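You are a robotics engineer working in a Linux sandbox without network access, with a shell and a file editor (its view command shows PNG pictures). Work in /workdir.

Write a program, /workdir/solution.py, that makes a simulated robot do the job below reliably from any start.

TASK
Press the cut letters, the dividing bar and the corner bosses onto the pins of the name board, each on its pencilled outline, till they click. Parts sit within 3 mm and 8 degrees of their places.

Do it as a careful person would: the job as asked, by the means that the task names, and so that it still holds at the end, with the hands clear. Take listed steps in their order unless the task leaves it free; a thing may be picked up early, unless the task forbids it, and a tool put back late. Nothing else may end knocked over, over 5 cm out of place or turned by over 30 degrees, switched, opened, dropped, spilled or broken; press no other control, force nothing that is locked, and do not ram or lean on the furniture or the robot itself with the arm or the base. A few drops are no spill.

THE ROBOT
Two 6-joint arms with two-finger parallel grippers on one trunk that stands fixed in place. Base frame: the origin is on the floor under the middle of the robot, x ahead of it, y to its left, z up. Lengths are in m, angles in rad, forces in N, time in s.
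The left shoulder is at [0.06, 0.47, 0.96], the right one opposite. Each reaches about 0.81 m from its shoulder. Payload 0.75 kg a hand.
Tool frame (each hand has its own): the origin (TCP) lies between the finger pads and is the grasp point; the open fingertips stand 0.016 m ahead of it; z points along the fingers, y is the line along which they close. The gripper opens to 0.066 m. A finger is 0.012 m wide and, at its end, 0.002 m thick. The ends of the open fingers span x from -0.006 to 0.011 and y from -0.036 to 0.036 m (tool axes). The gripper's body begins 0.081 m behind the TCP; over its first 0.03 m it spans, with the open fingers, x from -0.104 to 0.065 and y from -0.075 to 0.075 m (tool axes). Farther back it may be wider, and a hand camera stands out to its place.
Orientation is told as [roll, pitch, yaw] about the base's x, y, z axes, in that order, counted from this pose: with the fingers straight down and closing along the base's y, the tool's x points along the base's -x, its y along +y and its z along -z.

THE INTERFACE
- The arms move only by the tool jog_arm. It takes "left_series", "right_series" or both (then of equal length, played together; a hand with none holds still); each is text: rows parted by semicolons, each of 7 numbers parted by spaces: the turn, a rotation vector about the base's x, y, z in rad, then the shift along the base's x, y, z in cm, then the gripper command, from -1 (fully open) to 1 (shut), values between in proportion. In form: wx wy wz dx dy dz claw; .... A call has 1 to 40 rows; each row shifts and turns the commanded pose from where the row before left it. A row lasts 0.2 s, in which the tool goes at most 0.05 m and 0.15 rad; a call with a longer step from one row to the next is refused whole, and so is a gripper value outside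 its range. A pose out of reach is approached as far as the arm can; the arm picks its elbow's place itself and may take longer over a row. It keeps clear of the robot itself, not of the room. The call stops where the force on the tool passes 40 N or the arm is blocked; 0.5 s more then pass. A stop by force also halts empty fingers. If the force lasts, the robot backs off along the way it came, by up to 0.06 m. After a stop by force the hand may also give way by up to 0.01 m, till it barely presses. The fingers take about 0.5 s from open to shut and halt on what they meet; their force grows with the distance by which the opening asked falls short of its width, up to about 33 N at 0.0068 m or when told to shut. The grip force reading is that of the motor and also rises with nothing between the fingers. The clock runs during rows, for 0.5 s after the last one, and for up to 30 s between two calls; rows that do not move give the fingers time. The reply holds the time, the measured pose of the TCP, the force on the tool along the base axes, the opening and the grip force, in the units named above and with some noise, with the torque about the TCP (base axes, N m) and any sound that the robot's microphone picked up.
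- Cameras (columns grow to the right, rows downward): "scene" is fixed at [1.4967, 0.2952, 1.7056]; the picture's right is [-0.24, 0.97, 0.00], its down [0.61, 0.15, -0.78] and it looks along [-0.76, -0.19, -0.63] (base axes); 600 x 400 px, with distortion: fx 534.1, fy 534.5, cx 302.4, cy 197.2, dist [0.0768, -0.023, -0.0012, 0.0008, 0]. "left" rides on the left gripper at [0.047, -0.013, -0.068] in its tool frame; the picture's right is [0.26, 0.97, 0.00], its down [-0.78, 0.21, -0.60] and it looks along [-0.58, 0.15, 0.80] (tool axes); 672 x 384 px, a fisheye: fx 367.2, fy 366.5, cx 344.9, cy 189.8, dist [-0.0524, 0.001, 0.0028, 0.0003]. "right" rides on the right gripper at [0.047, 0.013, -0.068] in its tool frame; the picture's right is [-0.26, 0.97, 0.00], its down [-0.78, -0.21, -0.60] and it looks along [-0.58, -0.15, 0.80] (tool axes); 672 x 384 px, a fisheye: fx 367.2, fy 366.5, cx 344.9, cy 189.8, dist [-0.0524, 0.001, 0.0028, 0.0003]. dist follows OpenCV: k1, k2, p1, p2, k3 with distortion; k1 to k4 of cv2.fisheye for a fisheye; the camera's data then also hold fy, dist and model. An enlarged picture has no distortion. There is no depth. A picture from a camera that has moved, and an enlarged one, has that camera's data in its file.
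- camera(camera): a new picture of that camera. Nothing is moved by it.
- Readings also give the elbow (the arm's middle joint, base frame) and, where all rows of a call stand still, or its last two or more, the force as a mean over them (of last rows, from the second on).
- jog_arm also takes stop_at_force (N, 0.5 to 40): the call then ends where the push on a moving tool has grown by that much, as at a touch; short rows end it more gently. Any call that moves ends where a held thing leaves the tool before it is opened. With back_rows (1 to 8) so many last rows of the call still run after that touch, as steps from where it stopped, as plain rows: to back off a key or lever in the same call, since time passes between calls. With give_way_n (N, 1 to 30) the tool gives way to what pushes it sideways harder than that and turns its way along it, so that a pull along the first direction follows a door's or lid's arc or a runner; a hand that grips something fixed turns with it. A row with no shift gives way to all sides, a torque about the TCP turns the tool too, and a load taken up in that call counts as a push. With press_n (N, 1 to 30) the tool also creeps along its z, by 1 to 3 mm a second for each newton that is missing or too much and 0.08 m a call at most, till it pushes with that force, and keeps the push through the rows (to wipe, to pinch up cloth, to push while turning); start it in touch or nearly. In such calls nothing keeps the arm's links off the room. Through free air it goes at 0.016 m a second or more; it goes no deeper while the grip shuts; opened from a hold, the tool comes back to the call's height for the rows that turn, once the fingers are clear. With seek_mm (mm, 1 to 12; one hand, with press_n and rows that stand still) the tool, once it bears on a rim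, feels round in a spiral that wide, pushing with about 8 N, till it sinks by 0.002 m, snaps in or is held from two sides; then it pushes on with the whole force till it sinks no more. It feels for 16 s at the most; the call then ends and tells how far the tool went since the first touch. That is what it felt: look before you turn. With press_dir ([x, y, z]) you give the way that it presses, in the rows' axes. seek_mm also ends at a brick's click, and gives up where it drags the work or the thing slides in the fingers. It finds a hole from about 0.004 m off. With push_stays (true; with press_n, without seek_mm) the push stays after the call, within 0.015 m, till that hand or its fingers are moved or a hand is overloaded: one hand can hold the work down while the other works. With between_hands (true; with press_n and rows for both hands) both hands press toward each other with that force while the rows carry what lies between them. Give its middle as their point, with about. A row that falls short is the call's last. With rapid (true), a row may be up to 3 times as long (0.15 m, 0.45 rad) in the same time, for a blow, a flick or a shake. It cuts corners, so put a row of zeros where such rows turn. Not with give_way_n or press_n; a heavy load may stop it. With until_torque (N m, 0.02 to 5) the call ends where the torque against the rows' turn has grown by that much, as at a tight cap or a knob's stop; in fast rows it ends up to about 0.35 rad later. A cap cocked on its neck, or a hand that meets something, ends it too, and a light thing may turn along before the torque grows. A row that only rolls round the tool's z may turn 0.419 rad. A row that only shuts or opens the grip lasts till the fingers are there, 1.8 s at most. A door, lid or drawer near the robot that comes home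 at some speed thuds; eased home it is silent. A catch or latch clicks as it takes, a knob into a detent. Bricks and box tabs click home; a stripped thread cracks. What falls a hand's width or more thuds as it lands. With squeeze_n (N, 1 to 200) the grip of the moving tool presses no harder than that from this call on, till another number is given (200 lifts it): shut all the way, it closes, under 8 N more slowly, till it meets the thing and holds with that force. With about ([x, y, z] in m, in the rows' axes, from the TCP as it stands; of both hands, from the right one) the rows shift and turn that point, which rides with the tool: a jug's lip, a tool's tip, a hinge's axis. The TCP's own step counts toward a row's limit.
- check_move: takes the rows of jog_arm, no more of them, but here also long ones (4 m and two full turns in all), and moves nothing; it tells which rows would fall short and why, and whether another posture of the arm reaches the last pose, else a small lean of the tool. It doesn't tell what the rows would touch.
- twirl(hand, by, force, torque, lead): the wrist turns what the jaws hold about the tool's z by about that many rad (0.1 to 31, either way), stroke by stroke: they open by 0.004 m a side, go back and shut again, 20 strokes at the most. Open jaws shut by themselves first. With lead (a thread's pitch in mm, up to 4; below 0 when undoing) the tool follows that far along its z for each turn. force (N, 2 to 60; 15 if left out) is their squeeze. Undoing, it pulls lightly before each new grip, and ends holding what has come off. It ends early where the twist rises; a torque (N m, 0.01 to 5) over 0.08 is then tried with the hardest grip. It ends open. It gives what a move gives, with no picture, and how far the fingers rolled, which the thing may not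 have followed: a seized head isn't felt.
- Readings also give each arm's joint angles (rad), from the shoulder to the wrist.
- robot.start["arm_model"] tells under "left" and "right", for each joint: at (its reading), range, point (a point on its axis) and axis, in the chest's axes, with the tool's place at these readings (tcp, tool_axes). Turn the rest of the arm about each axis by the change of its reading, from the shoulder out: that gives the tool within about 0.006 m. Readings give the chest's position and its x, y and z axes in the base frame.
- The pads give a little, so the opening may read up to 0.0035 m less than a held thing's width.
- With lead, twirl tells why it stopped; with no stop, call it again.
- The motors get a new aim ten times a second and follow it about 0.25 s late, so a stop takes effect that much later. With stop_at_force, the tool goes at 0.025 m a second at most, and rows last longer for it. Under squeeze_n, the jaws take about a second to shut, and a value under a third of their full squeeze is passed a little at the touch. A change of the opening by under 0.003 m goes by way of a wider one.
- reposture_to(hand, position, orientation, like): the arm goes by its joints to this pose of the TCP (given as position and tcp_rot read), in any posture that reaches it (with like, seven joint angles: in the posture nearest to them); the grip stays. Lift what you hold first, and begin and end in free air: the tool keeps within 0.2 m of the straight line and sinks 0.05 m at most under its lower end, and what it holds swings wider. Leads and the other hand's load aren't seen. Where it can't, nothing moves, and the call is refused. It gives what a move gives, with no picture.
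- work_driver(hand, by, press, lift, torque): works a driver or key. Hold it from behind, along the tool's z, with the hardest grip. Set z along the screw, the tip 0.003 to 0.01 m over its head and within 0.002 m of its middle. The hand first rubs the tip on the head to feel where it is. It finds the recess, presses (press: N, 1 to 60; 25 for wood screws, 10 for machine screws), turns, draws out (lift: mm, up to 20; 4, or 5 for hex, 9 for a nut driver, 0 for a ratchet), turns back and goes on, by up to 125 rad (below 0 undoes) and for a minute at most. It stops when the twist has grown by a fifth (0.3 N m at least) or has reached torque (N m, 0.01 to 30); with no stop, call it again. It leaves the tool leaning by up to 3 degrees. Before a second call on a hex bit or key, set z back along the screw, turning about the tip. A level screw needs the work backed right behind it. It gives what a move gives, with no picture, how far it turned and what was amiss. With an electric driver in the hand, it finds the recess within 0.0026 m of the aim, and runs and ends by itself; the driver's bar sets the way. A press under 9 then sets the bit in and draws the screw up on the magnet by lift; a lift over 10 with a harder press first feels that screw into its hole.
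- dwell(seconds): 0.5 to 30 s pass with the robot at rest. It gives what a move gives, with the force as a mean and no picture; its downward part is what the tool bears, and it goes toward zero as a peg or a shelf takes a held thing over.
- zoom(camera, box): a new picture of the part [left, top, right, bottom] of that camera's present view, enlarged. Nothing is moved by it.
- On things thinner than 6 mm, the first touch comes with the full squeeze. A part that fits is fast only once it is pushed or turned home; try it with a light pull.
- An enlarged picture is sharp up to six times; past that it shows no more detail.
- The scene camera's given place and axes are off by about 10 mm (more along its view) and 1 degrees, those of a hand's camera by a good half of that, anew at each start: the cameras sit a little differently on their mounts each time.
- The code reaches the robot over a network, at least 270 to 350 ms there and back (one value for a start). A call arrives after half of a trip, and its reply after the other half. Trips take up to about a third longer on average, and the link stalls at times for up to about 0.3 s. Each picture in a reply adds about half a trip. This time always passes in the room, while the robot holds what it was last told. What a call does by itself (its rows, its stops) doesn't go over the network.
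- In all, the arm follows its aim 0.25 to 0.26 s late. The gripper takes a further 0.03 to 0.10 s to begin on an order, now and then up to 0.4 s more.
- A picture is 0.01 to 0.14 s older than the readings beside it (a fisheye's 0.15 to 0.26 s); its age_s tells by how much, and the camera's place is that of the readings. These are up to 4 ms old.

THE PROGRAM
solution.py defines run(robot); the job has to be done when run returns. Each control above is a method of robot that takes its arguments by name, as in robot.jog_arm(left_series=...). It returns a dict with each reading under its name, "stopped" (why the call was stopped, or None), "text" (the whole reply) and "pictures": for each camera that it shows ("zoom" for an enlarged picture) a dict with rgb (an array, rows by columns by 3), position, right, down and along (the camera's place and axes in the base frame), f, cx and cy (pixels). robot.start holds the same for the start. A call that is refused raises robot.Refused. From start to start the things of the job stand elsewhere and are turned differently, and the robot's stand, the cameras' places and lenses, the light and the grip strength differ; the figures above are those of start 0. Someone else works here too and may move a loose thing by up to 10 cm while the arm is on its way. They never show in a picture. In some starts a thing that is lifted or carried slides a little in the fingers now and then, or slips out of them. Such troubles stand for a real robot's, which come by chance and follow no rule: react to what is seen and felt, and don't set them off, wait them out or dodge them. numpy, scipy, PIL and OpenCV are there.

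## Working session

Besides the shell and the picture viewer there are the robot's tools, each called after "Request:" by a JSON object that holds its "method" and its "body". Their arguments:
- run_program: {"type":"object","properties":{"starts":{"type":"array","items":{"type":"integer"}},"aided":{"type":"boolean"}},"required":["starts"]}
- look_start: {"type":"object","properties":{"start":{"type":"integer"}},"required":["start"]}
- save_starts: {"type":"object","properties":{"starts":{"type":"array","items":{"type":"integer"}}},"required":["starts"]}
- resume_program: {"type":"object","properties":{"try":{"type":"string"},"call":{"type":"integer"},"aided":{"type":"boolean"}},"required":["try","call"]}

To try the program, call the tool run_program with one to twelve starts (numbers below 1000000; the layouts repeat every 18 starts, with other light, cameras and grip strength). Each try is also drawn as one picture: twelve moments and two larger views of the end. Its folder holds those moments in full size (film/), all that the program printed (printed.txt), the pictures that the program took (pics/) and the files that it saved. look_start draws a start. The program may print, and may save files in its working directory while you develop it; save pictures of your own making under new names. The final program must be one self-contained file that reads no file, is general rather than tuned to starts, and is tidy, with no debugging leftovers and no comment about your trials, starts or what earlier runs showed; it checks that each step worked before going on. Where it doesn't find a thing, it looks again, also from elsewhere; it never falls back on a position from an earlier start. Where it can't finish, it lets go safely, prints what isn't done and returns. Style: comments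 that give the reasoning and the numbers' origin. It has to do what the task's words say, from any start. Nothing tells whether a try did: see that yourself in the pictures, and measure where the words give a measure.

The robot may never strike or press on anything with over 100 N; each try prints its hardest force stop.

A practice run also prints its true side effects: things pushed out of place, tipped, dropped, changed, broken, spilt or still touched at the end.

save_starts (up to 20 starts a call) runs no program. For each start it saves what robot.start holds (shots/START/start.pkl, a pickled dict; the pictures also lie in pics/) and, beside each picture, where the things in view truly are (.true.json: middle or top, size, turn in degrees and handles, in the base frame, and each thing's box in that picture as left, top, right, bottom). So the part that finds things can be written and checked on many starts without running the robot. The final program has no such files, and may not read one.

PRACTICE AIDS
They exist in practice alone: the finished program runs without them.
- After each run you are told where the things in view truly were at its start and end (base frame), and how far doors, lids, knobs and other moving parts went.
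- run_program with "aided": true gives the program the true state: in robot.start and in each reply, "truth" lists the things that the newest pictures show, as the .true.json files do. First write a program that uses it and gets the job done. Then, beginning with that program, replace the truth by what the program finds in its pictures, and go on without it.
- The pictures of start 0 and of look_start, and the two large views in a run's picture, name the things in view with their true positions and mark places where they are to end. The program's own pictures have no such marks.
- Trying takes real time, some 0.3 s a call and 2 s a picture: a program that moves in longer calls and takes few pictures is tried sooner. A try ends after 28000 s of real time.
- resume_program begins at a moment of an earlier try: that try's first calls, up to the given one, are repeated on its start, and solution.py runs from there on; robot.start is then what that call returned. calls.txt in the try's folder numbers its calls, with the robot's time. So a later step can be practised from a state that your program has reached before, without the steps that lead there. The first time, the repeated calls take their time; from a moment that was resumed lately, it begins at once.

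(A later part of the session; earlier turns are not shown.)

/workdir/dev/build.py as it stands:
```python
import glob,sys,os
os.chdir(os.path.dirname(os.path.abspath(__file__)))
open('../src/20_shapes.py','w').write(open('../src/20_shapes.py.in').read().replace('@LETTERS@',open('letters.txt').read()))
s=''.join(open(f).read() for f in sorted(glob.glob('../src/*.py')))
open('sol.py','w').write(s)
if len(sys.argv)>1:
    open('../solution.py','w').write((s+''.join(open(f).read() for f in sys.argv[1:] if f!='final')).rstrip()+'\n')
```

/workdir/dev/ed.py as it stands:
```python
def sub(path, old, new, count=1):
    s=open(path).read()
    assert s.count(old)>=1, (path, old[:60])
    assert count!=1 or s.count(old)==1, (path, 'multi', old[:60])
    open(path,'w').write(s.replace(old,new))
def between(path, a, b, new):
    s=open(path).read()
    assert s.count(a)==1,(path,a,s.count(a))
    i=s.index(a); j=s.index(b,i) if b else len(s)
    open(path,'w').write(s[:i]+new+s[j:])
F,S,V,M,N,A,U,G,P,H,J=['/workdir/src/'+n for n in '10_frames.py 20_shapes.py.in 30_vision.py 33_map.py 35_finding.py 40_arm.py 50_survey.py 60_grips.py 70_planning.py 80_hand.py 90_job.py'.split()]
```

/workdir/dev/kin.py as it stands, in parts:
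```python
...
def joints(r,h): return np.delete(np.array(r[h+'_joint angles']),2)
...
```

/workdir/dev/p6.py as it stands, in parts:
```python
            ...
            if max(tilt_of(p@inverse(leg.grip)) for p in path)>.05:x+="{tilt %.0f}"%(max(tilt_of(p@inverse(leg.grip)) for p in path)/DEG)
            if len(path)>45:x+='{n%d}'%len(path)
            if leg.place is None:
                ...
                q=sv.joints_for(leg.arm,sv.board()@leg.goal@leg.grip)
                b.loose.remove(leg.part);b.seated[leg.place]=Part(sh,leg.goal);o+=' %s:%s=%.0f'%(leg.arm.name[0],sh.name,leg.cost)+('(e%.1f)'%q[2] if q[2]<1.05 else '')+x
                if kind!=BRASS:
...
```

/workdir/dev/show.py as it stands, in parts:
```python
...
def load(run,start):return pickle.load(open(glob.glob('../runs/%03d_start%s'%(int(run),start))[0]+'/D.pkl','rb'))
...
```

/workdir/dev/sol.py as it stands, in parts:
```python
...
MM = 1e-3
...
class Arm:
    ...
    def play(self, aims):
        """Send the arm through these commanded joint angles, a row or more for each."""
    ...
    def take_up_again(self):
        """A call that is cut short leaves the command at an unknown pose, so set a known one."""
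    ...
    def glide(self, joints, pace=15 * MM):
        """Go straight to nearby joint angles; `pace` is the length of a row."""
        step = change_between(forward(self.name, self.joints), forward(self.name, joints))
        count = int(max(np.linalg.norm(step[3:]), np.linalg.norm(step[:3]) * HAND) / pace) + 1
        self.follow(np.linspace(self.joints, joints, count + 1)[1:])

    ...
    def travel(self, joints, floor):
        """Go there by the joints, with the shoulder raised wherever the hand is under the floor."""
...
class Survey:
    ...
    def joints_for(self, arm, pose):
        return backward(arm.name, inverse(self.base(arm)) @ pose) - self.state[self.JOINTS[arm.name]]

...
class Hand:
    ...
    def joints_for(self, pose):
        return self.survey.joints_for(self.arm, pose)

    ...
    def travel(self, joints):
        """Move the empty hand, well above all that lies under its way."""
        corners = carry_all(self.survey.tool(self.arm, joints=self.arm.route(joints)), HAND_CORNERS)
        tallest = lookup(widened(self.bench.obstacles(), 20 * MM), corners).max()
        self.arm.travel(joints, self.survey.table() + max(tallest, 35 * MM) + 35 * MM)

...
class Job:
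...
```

```bash
cd /workdir; cat runs/024_start46/printed.txt | head -60; cat dev/x_debug.py; cat dev/ov.sh; python3 - <<'E'
import pickle
for s in (0,10,1000,1010):
    d=pickle.load(open(f'shots/{s}/start.pkl','rb'))
    for n in ('left','right'):
        print(s,n,[j['range'] for j in d['arm_model'][n]['joints']] if 'joints' in d['arm_model'][n] else d['arm_model'][n])
E
```

```text
there q [0.513 1.109 0.688 0.678 0.764 2.056] lag [ 4. 17.  7. -2.  0. -1.] z 0.836 F [-9.7  4.   2. ] []
1.120 q [0.503 1.127 0.691 0.686 0.758 2.046] lag [  2.   2.  15.   4.  -4. -10.] z 0.823 F [ 1.7 -0.9  2.1] []
1.132 q [0.502 1.135 0.698 0.686 0.755 2.047] lag [ 1. -1. 22.  4. -8. -9.] z 0.814 F [ 0.6 -0.4  1.9] []
1.144 q [0.502 1.148 0.703 0.684 0.755 2.045] lag [  2.   0.  27.   2.  -8. -11.] z 0.803 F [-9.   4.1  2.7] []
1.156 q [0.502 1.164 0.702 0.685 0.757 2.043] lag [  2.   4.  26.   3.  -6. -13.] z 0.793 F [-14.1   6.6   2.6] []
1.168 q [0.502 1.171 0.7   0.685 0.755 2.048] lag [ 1. -2. 24.  3. -8. -8.] z 0.789 F [-9.1  5.3  3.7] []
1.180 q [0.502 1.173 0.696 0.691 0.754 2.04 ] lag [  1. -11.  20.   9.  -9. -16.] z 0.790 F [-0.6  0.1  4.3] []
1.192 q [0.502 1.172 0.695 0.688 0.759 2.046] lag [  2. -25.  19.   6.  -4. -10.] z 0.790 F [-16.    8.9   7.4] []
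1.204 q [0.502 1.171 0.69  0.683 0.762 2.052] lag [  1. -37.  14.   1.  -1.  -4.] z 0.792 F [-18.7  10.    9.4] []
1.216 q [0.502 1.173 0.702 0.684 0.754 2.048] lag [  1. -47.  26.   2.  -9.  -8.] z 0.787 F [-24.3  12.9  10.6] []
there q [0.949 1.091 0.552 0.674 0.756 2.061] lag [ 1. 22.  7. -5. -2.  2.] z 0.907 F [ 3.1 -3.8  1.3] []
1.120 q [0.949 1.12  0.561 0.688 0.756 2.045] lag [  0.   4.  18.   8.  -7. -12.] z 0.883 F [-0.4  2.   1.8] []
1.132 q [0.95  1.136 0.562 0.684 0.761 2.047] lag [ 0.  8. 19.  4. -2. -9.] z 0.870 F [-9.3 12.   1.2] []
1.144 q [0.95  1.141 0.568 0.685 0.759 2.043] lag [  0.   1.  25.   5.  -4. -13.] z 0.864 F [-5.6  7.1  2.4] []
1.156 q [0.95  1.159 0.565 0.684 0.757 2.047] lag [ 0.  7. 22.  4. -6. -9.] z 0.852 F [-9.7 12.   1.7] []
1.168 q [0.95  1.162 0.557 0.679 0.764 2.051] lag [ 0. -2. 13. -1.  1. -5.] z 0.853 F [-11.5  14.4   4.3] []
1.180 q [0.949 1.165 0.562 0.69  0.761 2.041] lag [ -0. -12.  19.  10.  -3. -15.] z 0.850 F [-3.4  4.3  4.5] []
1.192 q [0.949 1.166 0.569 0.684 0.756 2.046] lag [ -1. -22.  26.   4.  -8. -11.] z 0.845 F [-6.7  8.7  5. ] []
1.204 q [0.949 1.166 0.568 0.687 0.76  2.045] lag [ -1. -35.  25.   7.  -4. -11.] z 0.846 F [-9.1 11.1  6.6] []
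1.216 q [0.949 1.165 0.571 0.687 0.756 2.041] lag [ -1. -48.  28.   7.  -7. -15.] z 0.846 F [-21.   28.1   9.5] []


# ======== dev tracing (not part of the final program) ========
import pickle, time, functools, traceback
np.set_printoptions(suppress=True, linewidth=220, precision=2)
LOG = []; TF = open('trace.txt', 'w'); DEPTH = [0]; T0 = time.time(); SIM = [0]
def c6(c): return np.r_[c[:3] / DEG, c[3:] / MM]
def tr(*a):
    print('%5.0f' % SIM[0], ' ' * DEPTH[0], *a, file=TF, flush=True)
def hook(owner, name, after=None, before=None, quiet=False):
    f = getattr(owner, name) if not isinstance(owner, dict) else owner[name]
    @functools.wraps(f)
    def g(*a, **k):
        if not quiet: tr(name, before(*a, **k) if before else ''); DEPTH[0] += 1
        try:
            r = f(*a, **k)
        except Trouble as e:
            if not quiet: tr('!!', name, e)
            raise
        finally:
            if not quiet: DEPTH[0] -= 1
        if after: after(r, *a, **k)
        return r
    if isinstance(owner, dict): owner[name] = g
    else: setattr(owner, name, g)
def _read(r, a, reply):
    SIM[0] = reply.get('time', SIM[0])
    if reply.get('heard') or reply.get('stopped'): tr('  HEARD', reply.get('heard'), 'STOP', reply.get('stopped'))
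hook(Arm, 'read', _read, quiet=True)
def _look(p, h, *a, **k):
    LOG.append(dict(tag='%d' % SIM[0], arm=h.arm.name, jpg=cv2.imencode('.jpg', np.uint8(p.rgb), [1, 97, cv2.IMWRITE_JPEG_SAMPLING_FACTOR, 0x111111])[1], f=p.f, centre=p.centre, told=p.told,
                    joints=h.arm.joints, opening=h.arm.opening, state=h.survey.state.copy(), mount=h.survey.mount(h.arm), camera=h.survey.camera(h.arm), held=h.held, fits=[],
                    seated=[(q.shape.name, q.pose) for q in h.bench.seated.values()]))
    p.log = LOG[-1]; tr('  pic', len(LOG) - 1)
hook(Hand, 'look', _look, quiet=True)
_enlarge0, LAST = enlarge, {}
def enlarge(robot, camera, *a):
    r = _enlarge0(robot, camera, *a); LAST[camera] = r; return r
_see_bar0 = Hand.see_bar
def _see_bar(h, pose, cov):
    r = _see_bar0(h, pose, cov); p = Picture(LAST['scene']['pictures']['zoom']); b = inverse(h.survey.scene_camera) @ h.survey.board()
    LOG.append(dict(tag='bar%d' % SIM[0], jpg=cv2.imencode('.jpg', np.uint8(p.rgb), [1, 97, cv2.IMWRITE_JPEG_SAMPLING_FACTOR, 0x111111])[1], f=p.f, centre=p.centre, told=p.told, camera=h.survey.scene_camera, board=h.survey.board(), pose=pose, cov=cov, truth=LAST['scene'].get('truth'),
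                    seated=[(q.shape.name, q.pose) for q in h.bench.seated.values()], fits=[(np.float32(f[0](f[1].pose)[::2]), f[1].pose) for f in (RECENT[-6], max(RECENT[-5:], key=lambda f: f[1].found))]))
    tr('  pic', len(LOG) - 1, 'shares %.2f' % RECENT[-6][1].share, [int(f[1].found) for f in RECENT[-5:]], RECENT[-1][1].share.round(2))
    return r
Hand.see_bar = _see_bar
RECENT = []
def truth_bar(h):
    return ''
_fit0, _search0, INSEARCH = fit, search, [0]
def _note(what, p, model, guess, r):
    if hasattr(p, 'log') and not INSEARCH[0]:
        e = model(r.pose); p.log['fits'].append((np.float32(e[::2]), r.pose))
        tr('   %s %s %.2f %d' % (what, sorted(set(np.int32(e[:, 6]).tolist())), r.share, r.found), c6(change_between(guess, r.pose)))
def fit(p, model, guess, *a, **k):
    r = _fit0(p, model, guess, *a, **k); RECENT[:] = RECENT[-6:] + [(model, r)]; _note('fit', p, model, guess, r); return r
def search(p, model, guess, *a, **k):
    INSEARCH[0] += 1
    r = _search0(p, model, guess, *a, **k); INSEARCH[0] -= 1; _note('search', p, model, guess, r); return r
def _creep(r, h, goal, drop):
    tr('  c', c6(change_between(goal, h.tool() @ h.held)), 'drop %.1f' % (drop / MM), 'lag', np.round((h.arm.joints - h.arm.aim) * 1e3, 1), 'F', h.arm.force)
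hook(Hand, 'creep', _creep, quiet=True)
hook(Hand, 'measure', lambda g, h, home: tr('  REL', c6(change_between(g, h.tool() @ h.held)), 'q', h.arm.joints), quiet=True)
hook(Hand, 'settle_at', lambda r, h, pose, n: tr('  settled', n, r * 1e3, 'sag', np.round(h.arm.sag * 1e3), 'F', h.arm.force), quiet=True)
hook(Hand, 'inspect', lambda r, h, *a: tr('  FINAL beside %.2f' % (r[0] / MM), r[1] / MM))
hook(Hand, 'see_bar', lambda r, h, p, c: tr('  bar', c6(change_between(np.eye(4), p)), '->', c6(change_between(np.eye(4), r)), truth_bar(h)), quiet=True)
hook(Hand, 'approach')
hook(Hand, 'take', lambda r, h, leg: tr('  opening %.1f of %.1f' % (h.arm.opening / MM, leg.width / MM), 'held-grip', c6(change_between(inverse(leg.grip), h.held))))
hook(Hand, 'thread_on', lambda r, h, home: tr('  threaded', r))
hook(Hand, 'calibrate', lambda r, h: tr('  state', h.survey.state[h.survey.JOINTS[h.arm.name].start:][:18] * 1e3, h.survey.state[36:]))
for n in ('carry_to', 'lay_down', 'release', 'line_up', 'push_on', 'put_back'): hook(Hand, n)
_press0 = Hand.press
def _press(h, *args):
    play = h.arm.play; z0 = level(*args[0]); rel = inverse(h.tool()) @ z0
    def p(*a, **k):
        play(*a, **k); tr('  p', c6(change_between(z0, h.tool() @ rel)), 'F', h.arm.force, 'op %.1f' % (h.arm.opening / MM))
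    h.arm.play = p
    try: return _press0(h, *args)
    finally: del h.arm.play
Hand.press = _press
hook(Job, 'carry_out', before=lambda j, l: '===== %s %s cost %.1f place %s from %s to %s lean %.0f real %.0f' % (l.arm.name, l.part.shape.name, l.cost, l.place, l.start[:3, 3] * 1e3, l.goal[:3, 3] * 1e3, 180 - tilt_of(l.grip) / DEG, time.time() - T0))
def _stock(r, j, p, seen):
    tr('  stock', [(q.shape.name, *np.round(q.pose[:3, 3] * 1e3).astype(int).tolist(), int(yaw_of(q.pose) / DEG)) for q in j.bench.loose], 'missing', [s.name for s in j.missing()], 'board', j.survey.state[36:] * 1e3)
    LOG.append(dict(tag='scene%d' % SIM[0], jpg=cv2.imencode('.jpg', np.uint8(np.clip(p.rgb, 0, 255)), [1, 95])[1], f=p.f, centre=p.centre, told=p.told, camera=j.survey.scene_camera, board=j.survey.board(),
                    seated=[(q.shape.name, q.pose) for q in j.bench.seated.values()],
                    fits=[(np.float32(q.shape.model(inverse(j.survey.scene_camera) @ q.pose)[::3]), inverse(j.survey.scene_camera) @ q.pose) for q in j.bench.loose]))
    tr('  pic', len(LOG) - 1)
hook(Job, 'take_stock', _stock)
hook(Job, 'draw_nearer', lambda r, j, h, d: tr('  board off', (j.survey.board() - j.survey.scene_camera @ j.first_seen)[:2, 3] * 1e3), quiet=True)
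hook(Bench, 'best_slide', lambda r, *a: r is None or tr('  slid', r * 1e3), quiet=True)
for n in ('scene', 'measure_all'): hook(Job, n)
hook(Job, 'look_around', before=lambda j: 'MISSING %s' % [s.name for s in j.missing()] if j.missing() else '')
_run0 = run
def run(robot):
    try: _run0(robot)
    finally:
        pickle.dump(LOG, open('D.pkl', 'wb')); print('sim %.0f real %.0f' % (SIM[0], time.time() - T0))
#!/bin/bash
# usage: ov.sh RUN START : one line per leg
awk '/=====/{if(l)print l; l=$1" "$4" "$5" c"$7" p"$9} /HEARD/{l=l" ["$3($5=="None"?"":" "$5" "$6" "$7" "$8" "$9)"]"} /threaded/{l=l" "$3} /FINAL/{l=l" F"$4} /push_on/{l=l" PUSH"} /!! carry_out/{$1=$2=$3="";l=l" !!"$0} /slid/{if($0!~/\[0\. 0\. 0\.\]/ && $0!=s){l=l" slid";s=$0}} /MISSING/{l=l" LOOK"} END{print l}' /workdir/runs/$(printf %03d $1)_start$2/trace.txt | cut -c1-190
0 left {'at': [0.8697, 0.0857, 0.0, 1.40988, 0.00035, 1.65771, 0.86795], 'range': [[-3.05433, 3.05433], [-1.81514, 1.22173], [0.0, 0.0], [0.03491, 3.10669], [-3.05433, 3.05433], [-1.8326, 2.19911], [-3.05433, 3.05433]], 'point': [[0.06, 0.47, -0.048], [0.06, 0.47, 0.0], [0.06, 0.47, 0.0], [0.1148, 0.405, 0.2938], [0.2435, 0.2526, 0.3088], [0.3078, 0.1764, 0.3163], [0.307, 0.1773, 0.2116]], 'axis': [[0.0, 0.0, -1.0], [0.7642, 0.645, 0.0], [0.0, 0.0, 0.0], [0.7642, 0.645, 0.0], [-0.6432, 0.762, -0.0751], [0.7642, 0.645, -0.0003], [0.0078, -0.0087, 0.9999]], 'slides': [False, False, False, False, False, False, False], 'tcp': [0.3063, 0.1782, 0.1166], 'tool_axes': [[-1.0, 0.001, 0.007], [0.001, 1.0, 0.0087], [-0.007, 0.0087, -0.9999]]}
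0 right {'at': [0.92049, 0.37612, 0.0, 1.34198, -0.00035, 1.43658, 0.91944], 'range': [[-3.05433, 3.05433], [-1.81514, 1.22173], [0.0, 0.0], [0.03491, 3.10669], [-3.05433, 3.05433], [-1.8326, 2.19911], [-3.05433, 3.05433]], 'point': [[0.06, -0.47, -0.0481], [0.06, -0.47, 0.0], [0.06, -0.47, 0.0], [0.1602, -0.3382, 0.2572], [0.28, -0.1807, 0.2278], [0.3399, -0.102, 0.2131], [0.3391, -0.1031, 0.1084]], 'axis': [[0.0, 0.0, 1.0], [-0.7959, 0.6054, 0.0], [0.0, 0.0, 0.0], [-0.7959, 0.6054, 0.0], [0.5988, 0.7873, -0.1468], [-0.796, 0.6053, -0.0003], [-0.0077, -0.0107, -0.9999]], 'slides': [False, False, False, False, False, False, False], 'tcp': [0.3384, -0.1041, 0.0134], 'tool_axes': [[-1.0, -0.0003, 0.0069], [-0.0004, 0.9999, -0.0107], [-0.0069, -0.0107, -0.9999]]}
10 left {'at': [0.17575, 0.08133, 0.0, 1.62769, -0.00087, 1.44548, 0.17401], 'range': [[-3.05433, 3.05433], [-1.81514, 1.22173], [0.0, 0.0], [0.03491, 3.10669], [-3.05433, 3.05433], [-1.8326, 2.19911], [-3.05433, 3.05433]], 'point': [[0.06, 0.47, -0.048], [0.06, 0.47, 0.0], [0.06, 0.47, 0.0], [0.1424, 0.4554, 0.2942], [0.3375, 0.4207, 0.2666], [0.435, 0.4034, 0.2529], [0.4337, 0.4037, 0.1481]], 'axis': [[0.0, 0.0, -1.0], [0.1749, 0.9846, 0.0], [0.0, 0.0, 0.0], [0.1749, 0.9846, 0.0], [-0.9752, 0.1733, 0.1377], [0.175, 0.9846, 0.0008], [0.0125, -0.0031, 0.9999]], 'slides': [False, False, False, False, False, False, False], 'tcp': [0.4326, 0.404, 0.0531], 'tool_axes': [[-0.9999, 0.001, 0.0117], [0.0011, 1.0, 0.0031], [-0.0117, 0.0031, -0.9999]]}
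10 right {'at': [1.07442, 0.42028, 0.0, 1.35176, 0.00035, 1.38178, 1.07285], 'range': [[-3.05433, 3.05433], [-1.81514, 1.22173], [0.0, 0.0], [0.03491, 3.10669], [-3.05433, 3.05433], [-1.8326, 2.19911], [-3.05433, 3.05433]], 'point': [[0.06, -0.47, -0.0481], [0.06, -0.47, 0.0], [0.06, -0.47, 0.0], [0.1442, -0.3146, 0.2496], [0.2375, -0.1423, 0.2097], [0.2842, -0.0561, 0.1897], [0.2836, -0.0572, 0.0849]], 'axis': [[0.0, 0.0, 1.0], [-0.8793, 0.4763, 0.0], [0.0, 0.0, 0.0], [-0.8793, 0.4763, 0.0], [0.4667, 0.8616, -0.1998], [-0.8792, 0.4764, 0.0004], [-0.0062, -0.0105, -0.9999]], 'slides': [False, False, False, False, False, False, False], 'tcp': [0.283, -0.0582, -0.0101], 'tool_axes': [[-1.0, -0.0005, 0.0054], [-0.0006, 0.9999, -0.0105], [-0.0054, -0.0105, -0.9999]]}
1000 left {'at': [0.56549, 0.09303, 0.0, 1.55177, -0.00105, 1.50762, 0.56444], 'range': [[-3.05433, 3.05433], [-1.81514, 1.22173], [0.0, 0.0], [0.03491, 3.10669], [-3.05433, 3.05433], [-1.8326, 2.19911], [-3.05433, 3.05433]], 'point': [[0.06, 0.47, -0.048], [0.06, 0.47, 0.0], [0.06, 0.47, 0.0], [0.1336, 0.4233, 0.2932], [0.302, 0.3164, 0.2784], [0.3862, 0.263, 0.271], [0.3853, 0.2637, 0.1663]], 'axis': [[0.0, 0.0, -1.0], [0.5358, 0.8443, 0.0], [0.0, 0.0, 0.0], [0.5358, 0.8443, 0.0], [-0.842, 0.5344, 0.0739], [0.5359, 0.8443, 0.001], [0.0086, -0.0066, 0.9999]], 'slides': [False, False, False, False, False, False, False], 'tcp': [0.3846, 0.2643, 0.0713], 'tool_axes': [[-1.0, 0.0003, 0.0078], [0.0004, 1.0, 0.0066], [-0.0078, 0.0066, -0.9999]]}
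1000 right {'at': [0.94283, 0.46688, 0.0, 1.19852, -0.0007, 1.48946, 0.94213], 'range': [[-3.05433, 3.05433], [-1.81514, 1.22173], [0.0, 0.0], [0.03491, 3.10669], [-3.05433, 3.05433], [-1.8326, 2.19911], [-3.05433, 3.05433]], 'point': [[0.06, -0.47, -0.0481], [0.06, -0.47, 0.0], [0.06, -0.47, 0.0], [0.1705, -0.3177, 0.2411], [0.2875, -0.1566, 0.2222], [0.346, -0.076, 0.2128], [0.3452, -0.0772, 0.1081]], 'axis': [[0.0, 0.0, 1.0], [-0.8093, 0.5874, 0.0], [0.0, 0.0, 0.0], [-0.8093, 0.5874, 0.0], [0.5848, 0.8057, -0.0943], [-0.8093, 0.5874, -0.0007], [-0.0071, -0.011, -0.9999]], 'slides': [False, False, False, False, False, False, False], 'tcp': [0.3446, -0.0782, 0.0131], 'tool_axes': [[-1.0, 0.0, 0.0063], [-0.0001, 0.9999, -0.011], [-0.0063, -0.011, -0.9999]]}
1010 left {'at': [0.48206, 0.17802, 0.0, 1.61146, 0.00017, 1.36589, 0.48084], 'range': [[-3.05433, 3.05433], [-1.81514, 1.22173], [0.0, 0.0], [0.03491, 3.10669], [-3.05433, 3.05433], [-1.8326, 2.19911], [-3.05433, 3.05433]], 'point': [[0.06, 0.47, -0.048], [0.06, 0.47, 0.0], [0.06, 0.47, 0.0], [0.159, 0.4182, 0.2847], [0.332, 0.3277, 0.2413], [0.4185, 0.2824, 0.2197], [0.4172, 0.2831, 0.1149]], 'axis': [[0.0, 0.0, -1.0], [0.4636, 0.886, 0.0], [0.0, 0.0, 0.0], [0.4636, 0.886, 0.0], [-0.8649, 0.4526, 0.2169], [0.4636, 0.8861, -0.0002], [0.0122, -0.0061, 0.9999]], 'slides': [False, False, False, False, False, False, False], 'tcp': [0.4161, 0.2837, 0.0199], 'tool_axes': [[-0.9999, 0.0004, 0.0114], [0.0005, 1.0, 0.0061], [-0.0114, 0.0061, -0.9999]]}
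1010 right {'at': [1.06954, 0.38432, 0.0, 1.06971, -0.00227, 1.70047, 1.06884], 'range': [[-3.05433, 3.05433], [-1.81514, 1.22173], [0.0, 0.0], [0.03491, 3.10669], [-3.05433, 3.05433], [-1.8326, 2.19911], [-3.05433, 3.05433]], 'point': [[0.06, -0.47, -0.0481], [0.06, -0.47, 0.0], [0.06, -0.47, 0.0], [0.1406, -0.3229, 0.2558], [0.236, -0.1487, 0.2791], [0.2838, -0.0616, 0.2907], [0.2833, -0.063, 0.186]], 'axis': [[0.0, 0.0, 1.0], [-0.877, 0.4805, 0.0], [0.0, 0.0, 0.0], [-0.877, 0.4805, 0.0], [0.4773, 0.871, 0.1164], [-0.8768, 0.4808, -0.0022], [-0.0043, -0.0125, -0.9999]], 'slides': [False, False, False, False, False, False, False], 'tcp': [0.283, -0.0641, 0.091], 'tool_axes': [[-1.0, 0.0004, 0.0035], [0.0004, 0.9999, -0.0125], [-0.0035, -0.0125, -0.9999]]}
```

```bash
cd /workdir/dev; python3 - <<'E'
from ed import *
sub('p6.py',"('(e%.1f)'%q[2] if q[2]<1.05 else '')+x","('(e%.1f)'%q[2] if q[2]<1.05 else '')+('(S%.2f)'%q[1] if q[1]>1.08 else '')+x")
sub('p6.py',"            if len(path)>45:","            s0=sv.joints_for(leg.arm,leg.start@leg.grip)[1]\n            if s0>1.08:x+='{s%.2f}'%s0\n            if q[:,1].max()>1.1:x+='{sw%.2f}'%q[:,1].max()\n            if len(path)>45:")
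E
python3 build.py; (python3 p6.py "range(18,27)" > /tmp/a.txt & python3 p6.py "range(27,36)" > /tmp/b.txt; wait); cat /tmp/a.txt /tmp/b.txt
```

```text
18  r:ni>7B l:ni=1{tilt 8}{n58} SLIDE[-23.  12.] r:aa>8B{n76} l:aa=1{tilt 14}{n63} l:la=0 l:ya=1 l:o=2(e0.9){tilt 17}{n60} r:da=2(e1.0){s1.14} l:na=6(e0.9){tilt 23}{n64} r:o>12B{s1.22}{sw1.17}{n71} l:o=3(e0.9){tilt 21}{s1.09}{n65} r:bar=7(e0.8)(S1.15){sw1.11} r:boss=0 l:boss=0 l:boss=0{s1.14} r:boss=1(e1.0) 10s
19  r:aa>6T r:ni>8T{tilt 3}{s1.09}{n66} l:o=0 r:o>6T{s1.08} l:la=0{n60} l:o=1 l:aa=1 l:ya>6T{s1.12}{n56} l:ya=0 l:na=2 SLIDE[-23.  23.] l:ni=2{s1.12} r:da>7T l:da=2 r:bar>5T l:bar=0{n63} l:boss=0 l:boss=0 l:boss=0 l:boss=9(e0.7)(S1.20){s1.13}{sw1.16} 17s
20  r:ni>6T r:aa>7T{n78} r:da>7T l:o=0 r:o=0 l:la=1 l:ya=1 l:aa=1 l:na=2 SLIDE[-14.  30.] l:da=3{n61} l:ni=3 r:bar>5T l:bar=0 l:boss=0 l:boss=0 r:boss=0 l:boss=3(e0.9)(S1.08) 19s
21  l:la=0 l:o=0 l:ya=0 l:o=1{s1.15} l:na=1 r:aa>6T l:aa=1 r:da=5(e0.9) l:ni=3 r:bar>5T l:bar=0 l:boss=0 l:boss=0 l:boss=0{s1.09} r:boss=1(e1.0) 14s
22  r:ni>8B{n64} l:ni=1{n58} SLIDE[-23.  12.] r:aa>8B{s1.09} l:aa=1{s1.10} r:da>10T{n46} l:o=0 r:o>7B{s1.09} l:o=1(e1.0) l:ya=1 l:la>6T l:la=0 l:na>8T l:na=2(e1.0){tilt 5}{n49} l:da>12T{s1.09} l:da=6(e0.9)(S1.08) r:bar>6T l:bar=1{tilt 8}{s1.10}{n67} SLIDE[  0. -35.] l:boss=0 r:boss=0 l:boss=0 r:boss=3(e0.9) 20s
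23  r:aa>7B l:aa=1 r:ni>8B{s1.10} l:ni=1 l:o=0 l:la=0 l:ya=1{n62} l:na=2 r:o=5(e0.8)(S1.14){s1.11}{sw1.11} r:da=3(e1.0) r:bar=8(e0.8)(S1.12){tilt 5}{n60} l:boss=0 r:boss=0 l:boss=0{s1.09} r:boss=1 13s
24  r:ni>7B l:ni=1 SLIDE[-23.  12.] l:o=0 r:o=0{s1.09} l:la=0 l:ya=1 l:aa=2{s1.18}{sw1.12} l:na=4(e0.9){n61} r:da>8T{s1.10}{n58} l:da=2{s1.11} r:bar>6T{s1.08} l:bar=0{s1.12}{n69} l:boss=0 r:boss=0{s1.10} l:boss=0{s1.10} r:boss=2(e1.0) 13s
25  r:o=6(e0.8)(S1.14){sw1.10} SLIDE[-23. -12.] r:da>7B l:da=1 l:o=0 l:ya=0{n59} l:na=1 r:aa=1 r:ni>8T{s1.15} r:ni=1{s1.12} l:la=2(e1.0) r:bar=5(e0.8)(S1.11){tilt 3} l:boss=0{s1.10} l:boss=0 r:boss=0 r:boss=1 12s
26  r:aa>7B{s1.11}{n50} l:aa=1 SLIDE[-23. -12.] r:ni>8B{s1.12} l:ni=1 r:o=0{s1.09} l:la=0 l:ya=1 l:o=1 l:na>7T l:na=2{n50} r:da=4(e1.0) r:bar>8B l:bar=0 l:boss=0 r:boss=0 l:boss=0 r:boss=1(e1.0) 12s
27  r:ni>7T r:aa>7B l:aa=1 l:la=0{n57} SLIDE[-23.  12.] l:o=0 r:o>6B{n49} l:o=0 l:ya=1 l:na=2{n66} r:da=7(e0.8)(S1.15){sw1.12} l:ni>8T{n49} l:ni=2 r:bar>6T{s1.10} l:bar=1{s1.12}{n70} l:boss=0 r:boss=0 l:boss=0{s1.10} r:boss=3(e0.9)(S1.08) 18s
28  r:aa>6T l:o=0 r:o=0 l:la=1 l:ya=1 l:aa=1{n63} l:da=1{s1.11} l:na=1{n62} l:ni=4{s1.25}{sw1.18}{n47} r:bar>5T l:bar=0 l:boss=0 l:boss=0 r:boss=0 r:boss=2(e1.0) 9s
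29  r:aa>8B{tilt 13}{n66} l:aa=1{s1.10}{n53} SLIDE[-23. -23.] r:ni>8B l:ni=1 l:la=0 l:o=1 r:o=1{tilt 3}{s1.14}{n65} l:na=2 l:ya>6T l:ya=1 r:da=6(e0.8)(S1.12) r:bar>9L{n62} l:bar=0 l:boss=0 r:boss=0 l:boss=0 r:boss=4(e0.9)(S1.10){s1.16} 11s
30  r:aa>6T l:la=0 l:o=0 r:o>5T l:o=0 l:ya=1 l:aa=1 l:na=1 r:da=3(e0.9) l:ni=3{n47} r:bar>5T l:bar=0 l:boss=0 l:boss=0 r:boss=0 r:boss=5{s1.28}{sw1.22} 18s
31  r:aa>7B{n52} l:aa=1{n52} SLIDE[-23. -23.] r:ni>7B{n61} l:ni=1 l:o=0 l:la=0 l:ya=1{n56} r:da=1{tilt 6}{n69} l:na=2 r:o=4(e0.9)(S1.10){tilt 4}{n67} r:bar=6(e1.0){tilt 20}{n72} l:boss=0 r:boss=0 l:boss=0 r:boss=1 9s
32  r:o=0 l:la=0 l:na=1{n68} l:o=1{tilt 5} l:ya=1 l:da=1 r:ni>7T l:aa=1{s1.14}{n61} l:ni=2 r:bar>5T l:bar=0{s1.10}{n65} l:boss=0 r:boss=0 l:boss=0 r:boss=1(e1.0) 9s
33  r:ni>8B{s1.11}{sw1.15} l:ni=1 SLIDE[-23.  23.] r:aa>7T r:da>12B l:da=5(e0.9)(S1.09){n69} l:o=0 r:o>8B l:o=1(e1.0) l:la=0 l:ya>6T l:ya=0 l:aa=2(e1.0){s1.14}{n70} l:na>8T{s1.11} l:na=3(e1.0){n60} r:bar>7T l:bar=1{s1.15}{n67} SLIDE[  0. -46.] l:boss=0 r:boss=0 l:boss=1 r:boss=3(e0.9) 14s
34  r:aa>6T l:o=0 r:o>5T l:o=0 l:la=0 l:ya=1{n57} l:aa=1{s1.08} SLIDE[-23. -12.] r:ni>8T l:na=2 l:da=2 l:ni=2 r:bar>5T l:bar=0{n67} l:boss=0 l:boss=0 r:boss=0 r:boss=4(e0.9)(S1.10) 17s
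35  l:o=0 l:la=0 l:o=0{s1.09} l:ya=0 l:da=1 l:na=1 l:aa=5{s1.26}{sw1.20} l:ni=7{s1.26}{sw1.20} r:bar>5T l:bar=0{s1.10} l:boss=0 l:boss=0 r:boss=0 l:boss=1{s1.10} 13s
```

```bash
cd /workdir; ls runs | tr '\n' ' '; echo; for d in runs/0{19,20,21,22,23}_start*; do [ -f $d/trace.txt ] && echo -n "$d: " && grep -h "REL" $d/trace.txt | sed 's/.* q \[//; s/\]//' | awk '{if($2>m)m=$2} END{print m}'; done; bash dev/ov.sh 20 37 2>/dev/null | tail -8
```

```text
002_start1 003_start1 004_start1 005_start17 006_start17 007_start17 008_start17 009_start17 010_start17 010_start3 011_start1 011_start17 012_start10 012_start3 013_start10 013_start12 013_start3 014_start18 014_start19 014_start20 014_start21 014_start22 014_start23 014_start24 014_start25 014_start26 015_start27 015_start28 015_start29 015_start30 015_start31 015_start32 015_start33 015_start34 015_start35 016_start21 016_start24 016_start28 017_start3 018_start21 018_start22 018_start24 018_start25 018_start28 018_start31 019_start36 019_start37 019_start38 019_start39 019_start40 019_start41 019_start42 019_start43 019_start44 019_start45 019_start46 019_start47 023_start1008 023_start1027 023_start40 023_start42 023_start43 023_start46 024_start46 
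runs/019_start36: 1.06
runs/019_start37: 1.17
runs/019_start38: 1.06
runs/019_start39: 1.06
runs/019_start40: 1.09
runs/019_start41: 1.15
runs/019_start42: 1.06
runs/019_start43: 1.13
runs/019_start44: 1.1
runs/019_start45: 1.06
runs/019_start46: 1.06
runs/019_start47: 1.13
runs/023_start1008: 1.14
runs/023_start1027: 1.16
runs/023_start40: 1.11
runs/023_start42: 1.07
runs/023_start43: 1.16
runs/023_start46: 1.04
```

```bash
cd /workdir; bash dev/ov.sh 19 37; grep -n "REL" runs/019_start37/trace.txt | tail -5; grep -h "state" runs/019_start{37,46,41,43}/trace.txt runs/023_start{46,43,1027}/trace.txt | cut -c1-150; tail -42 runs/019_start37/trace.txt | cut -c1-170
```

```text
113 right ni c7.0 pNone
188 right aa c6.7 pNone
236 right da c10.0 pNone
276 left o c0.2 p7 True [snap] F0.13
362 right o c7.0 pNone
414 left o c0.8 p2 True [snap] F0.53
522 left la c0.3 p5 True [snap] F0.15
631 left aa c1.2 p0 True [snap] F0.17
700 left ya c6.6 pNone
738 left ya c0.5 p6 True [snap] F0.06
816 left na c1.9 p1 True [snap] F0.16
903 left ni c2.5 p4 True [snap] slid F0.28
978 left da c3.9 p3 True [snap] slid F0.30
1055 right bar c5.6 pNone
1115 left bar c0.3 p8 True [snap] slid F0.26
1221 left boss c0.1 p11 True [snap] F0.23
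1286 right boss c0.2 p12 True [snap] F0.23
1372 left boss c0.2 p9 True [snap] F0.05
1455 right boss c7.5 p10 True [snap] F0.40
1038: 1446      REL [ 0.05  0.38  0.63  0.52 -0.15  1.9 ] q [ 0.51  0.92  1.18 -0.65  0.85 -1.8 ]
1066: 1503       REL [-0.28  0.24 -0.25 -1.09 -3.07 24.27] q [0.62 1.11 0.76 0.25 0.58 2.82]
1086: 1524       REL [-0.14  0.34 -0.35 -0.49 -2.75  9.43] q [0.62 1.15 0.74 0.26 0.57 2.82]
1104: 1540       REL [-0.15  1.    0.47 -0.59  0.16  9.65] q [0.62 1.15 0.72 0.26 0.6  2.81]
1127: 1561      REL [ 0.23  1.03  0.39  0.1  -0.51  2.67] q [0.62 1.17 0.71 0.27 0.59 2.81]
   54    state [-17.23  -4.02  -5.43  59.25 -12.02 -29.09  -6.67   3.51   1.8    3.74  -3.94  14.68  -5.89   0.75   0.02  -1.04  -0.59  -0.34] [ 0.57 
  106    state [  1.47  -4.05  11.46 -53.8   21.41  24.57  -5.26   7.95  16.3   -0.81   1.92 -10.81  -2.04  -5.85   0.    -0.41   1.19  -0.2 ] [ 0.57 
   51    state [  2.32  -8.92  13.23 -97.44  60.7   92.46   3.11  -1.    -6.52  -1.25  -4.42   9.08   5.92  -2.42  -0.     1.98  -1.02   0.44] [ 0.45 
  106    state [ 0.68 -6.94  5.2  18.39 -0.88  0.38 -5.82  1.25 -5.07 -9.82  3.35  5.9   1.8  -6.1  -0.   -0.99  2.15 -0.84] [ 0.45  0.17  0.76 -1.63]
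   55    state [ 14.8   -0.38   1.87 -87.08 -29.66 -55.19   2.95  -1.18 -11.25  -1.13   3.24   9.19   2.61  -3.95  -0.02   0.9    0.07   0.08] [ 0.52 
  105    state [ -23.52   -2.58    0.71   17.35   15.64 -133.81    3.37   -8.98    2.64    1.55    1.95   -3.      2.71   -3.59   -0.04   -0.18    2.7
   55    state [ -9.25 -10.25   7.78  -0.   -27.29  20.05  -8.45   4.16  -2.48  -1.65  -1.13  -5.44  -3.93  -1.12   0.01   0.15  -1.94   0.06] [0.51 0
  108    state [-28.75   1.27  -1.91  38.09  43.71 -29.78   7.38 -15.59   2.33   3.02   8.31   6.55   0.08  -3.78  -0.05   1.18   1.1    1.27] [0.5  0
   52     state [  2.57  -9.18  14.21 -97.5   60.63  91.92   3.13  -0.83  -6.41  -1.26  -4.41   9.07   5.53  -2.5   -0.     2.02  -1.04   0.43] [ 0.45
  104     state [-0.34 -7.1   4.87 18.55  0.04 -0.3  -6.11  1.25 -4.54 -9.89  3.33  5.37  1.93 -6.48 -0.   -1.22  2.21 -1.29] [ 0.45  0.17  0.76 -1.63
  996     state [ 10.64  -8.2   13.15 -96.14  60.22  93.93   3.53  -1.49  -6.38  -1.19  -4.37   8.99   6.52  -2.27  -0.01   0.65  -1.02   0.13] [ 0.44
 1095     state [ 5.65 -6.12 10.27 15.09 -2.77 -3.43 -7.58  2.11 -4.45 -9.96  2.86  5.87  7.25 -5.84  0.02 -0.91  1.57 -1.47] [ 0.44  0.17  0.76 -1.62
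 1316     state [ 14.31  -8.37  13.96 -96.26  60.43  92.14   3.02  -1.03  -6.33  -1.22  -4.43   9.16   6.13  -2.06  -0.02   0.66  -1.04   0.12] [ 0.44
 1415     state [ 4.39 -6.81 11.12 15.08 -3.58 -2.98 -6.85  2.57 -4.48 -9.98  2.86  6.24  6.81 -5.6   0.01 -1.26  1.55 -1.33] [ 0.44  0.17  0.75 -1.62
   55     state [ -8.76  -9.57   7.17   0.01 -27.68  20.98  -7.97   3.71  -2.44  -1.62  -0.99  -5.99  -3.84  -0.66   0.01   0.16  -1.92   0.05] [0.51 
  106     state [-26.25   0.43  -1.03  39.23  44.04 -29.04   7.53 -15.07   2.51   2.96   8.44   6.17  -0.28  -4.7   -0.04   1.5    0.82   0.95] [0.5  
   53     state [ -8.29  -9.83   1.32  61.72 -12.04 -29.62   7.02  -2.52   2.34   1.75  -1.59  -4.7   -3.77  -2.45   0.01   1.83   0.09   0.03] [ 0.56
  106     state [  0.53  -5.65  13.8  -54.39  22.29  29.36   0.04   4.48   1.24  -0.28   4.84   9.93  -1.52  -7.67  -0.    -0.45   0.85   0.61] [ 0.57
 1537       c [-0.12  0.26  0.11  0.59 -1.83  9.13] drop 0.0 lag [ -2.7  14.7  13.7  -1.7 -17.6  -4. ] F [3.1 1.6 3.2]
 1538       c [-0.01  0.86  0.27 -1.12 -1.24  9.16] drop 0.0 lag [-4.  12.7 14.4 -3.5 -9.1 -3.9] F [-8.7 -5.7  2.4]
 1539       c [-0.02  1.1   0.44 -1.19  1.27  9.71] drop 0.0 lag [-1.6 10.8 13.  -8.7  1.   0.7] F [-13.4  -9.9   2.1]
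 1540       c [-0.02  1.09  0.5  -0.96  1.5   9.59] drop 0.0 lag [-0.6  9.9 13.2 -8.2  5.9 -1. ] F [0.9 0.7 1.5]
 1540       pic 98
 1540        fit [4] 0.93 55 [ 0.    0.   -0.    0.02 -0.07 -0.1 ]
 1540        fit [0, 1, 2, 3, 4, 6] 0.65 289 [-0.18 -0.02 -0.07 -0.16 -0.45  0.08]
 1540       REL [-0.15  1.    0.47 -0.59  0.16  9.65] q [0.62 1.15 0.72 0.26 0.6  2.81]
 1542      c [ 0.13  0.58  0.37  1.11  1.6  10.86] drop 0.3 lag [-0.5  8.9 10.9 -3.   6.  -0.9] F [-2.4 -2.1  1.9]
 1543      c [0.14 0.57 0.55 0.8  2.25 9.05] drop 0.3 lag [ 1.4 10.2 15.3  2.3 -2.3 -7.7] F [3.9 2.5 0.9]
 1544      c [0.16 0.53 0.58 0.79 2.28 8.95] drop 0.3 lag [ 2.9 10.  16.3  4.1 -4.7 -9.2] F [-10.3  -5.8   2.8]
 1545      c [0.18 0.73 0.28 0.77 0.38 9.17] drop 0.3 lag [ 2.6 13.4  7.  -2.1  2.5 -0.1] F [-3.7 -3.1  1.9]
 1546      c [ 0.2   0.76  0.19  0.52 -0.49  8.86] drop 0.3 lag [ 2.3 13.7  7.9 -1.9 -2.4  0.8] F [-0.1 -0.2  1.3]
 1547      c [ 0.22  0.74  0.3   0.5  -0.58  8.85] drop 0.3 lag [ 1.2 13.8  8.2  1.5 -5.9 -3.1] F [4.9 3.2 2.2]
 1548      c [ 0.28  0.75  0.26  0.44 -0.49  8.75] drop 0.3 lag [ 0.7 13.8  8.8  2.4 -9.5 -1.9] F [4.7 2.8 3.8]
 1549      c [ 0.35  0.76  0.19  0.38 -0.55  8.74] drop 0.3 lag [  0.   13.7   9.1   3.1 -12.3   0.4] F [-0.6 -0.5  3. ]
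 1550      c [ 0.26  0.95  0.3  -0.12 -0.51  8.74] drop 0.3 lag [ -0.5  13.3   8.6   1.5 -10.7   0.9] F [-3.2 -1.3  3.3]
 1551      c [ 0.12  1.21  0.45 -0.74 -0.31  8.82] drop 0.3 lag [-0.9 12.4  6.7 -1.8 -3.2  1.4] F [-9.7 -5.8  3.6]
 1552      c [-0.02  1.11  0.58 -0.31 -0.42  8.63] drop 0.3 lag [-1.5 12.1  6.3 -2.8 -0.9 -1.2] F [5.5 1.8 6.7]
 1553      c [ 0.07  0.8   0.44  0.35 -0.61  8.76] drop 0.0 lag [-2.5 11.6  8.5 -0.3 -6.1 -1.8] F [8.1 6.  3.6]
 1554      c [ 0.09  0.88  0.48 -0.35  1.11  7.04] drop 0.3 lag [ -0.5  10.1  16.8  -0.7 -14.1  -0.9] F [8.4 6.4 0. ]
 1556      c [ 0.13  0.98  0.49 -0.87  1.29  6.24] drop 0.9 lag [  0.5   7.7  20.3   0.  -11.2  -1.5] F [-5.7 -4.6  1.3]
 1556      c [ 0.01  0.97  0.61 -0.86  1.26  6.14] drop 0.9 lag [ 1.4  5.  22.5 -0.5 -7.8 -3.9] F [-5.4 -3.2  1.7]
 1558      c [ 0.1   0.95  0.49 -0.28  1.09  5.74] drop 0.9 lag [ 2.2  6.4 17.7 -1.5 -1.4 -0.7] F [1.2 0.8 2.4]
 1559      c [ 0.14  1.01  0.44 -0.7   0.98  4.25] drop 0.9 lag [ 3.   5.7 20.3 -0.9 -0.4 -0.6] F [-10.4  -7.4   2.1]
 1560      c [0.11 0.87 0.4  0.28 0.71 3.86] drop 0.9 lag [ 3.8  7.6 15.1 -1.8  3.4  0.7] F [-15.9  -9.9   3.4]
 1561      c [ 0.13  0.96  0.44 -0.04  0.89  2.26] drop 0.9 lag [ 4.7  9.2 13.6 -0.8  4.8 -0.3] F [-11.6  -6.6   3.2]
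 1561      pic 99
 1561       fit [4] 0.95 56 [ 0.    0.    0.    0.02 -0.05 -0.09]
 1561       fit [0, 1, 2, 3, 4, 6] 0.64 243 [-0.02 -0.05 -0.1   0.15 -0.33 -0.02]
 1561      REL [ 0.23  1.03  0.39  0.1  -0.51  2.67] q [0.62 1.17 0.71 0.27 0.59 2.81]
 1561     threaded True
 1563     HEARD snap STOP None
 1563     p [-0.06 -0.2   0.22 -1.17  0.88 -3.04] F [-7.9 -3.4  3.1] op 18.2
 1564     p [-0.2  -0.03  0.17 -1.13  0.9  -2.96] F [-9.5 -5.7  3. ] op 18.2
 1565     p [-0.19 -0.1   0.15 -0.71  1.17 -3.06] F [3.5 2.3 2.4] op 18.2
 1565   release 
 1568   inspect 
 1570      pic 100
 1570       fit [4] 0.98 81 [ 0.   -0.    0.    0.19 -0.18 -1.22]
 1570       fit [0, 1, 2, 3, 4, 6] 0.70 388 [-0.11  0.02  0.02  0.41  0.06  0.28]
 1570     FINAL beside 0.40 [-1.29]
```

```bash
cd /workdir/dev; cat > x_probe.py <<'E'
def run(robot):
    np.set_printoptions(suppress=True, linewidth=220, precision=3)
    job = Job(robot)
    for arm in job.hands:
        arm.take_up_again(); arm.travel(arm.parked, arm.told[2, 3] - 30 * MM)
    for arm in job.bench.arms:
        for waist in (0.15, 0.6, 1.0):
            q = np.array([waist, 1.08, 0.6, 0.0, 0.45, 2.0])
            try:
                arm.travel(q, 0.84); out = []
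                for s in (1.13, 1.15, 1.17, 1.185, 1.2):
                    q[1] = s
                    arm.play([q - arm.sag + (0, 0.02, 0, 0, 0, 0)]); out.append('%.3f/%.0f' % (arm.joints[1], arm.force[2]))
                print(arm.name, waist, out, 'z %.3f' % arm.told[2, 3])
                q[1] = 0.9; arm.glide(q)
            except Trouble as e:
                print(e)
        arm.travel(arm.parked, 0.85)
E
python3 build.py x_probe.py
```

```text
(no output)
```

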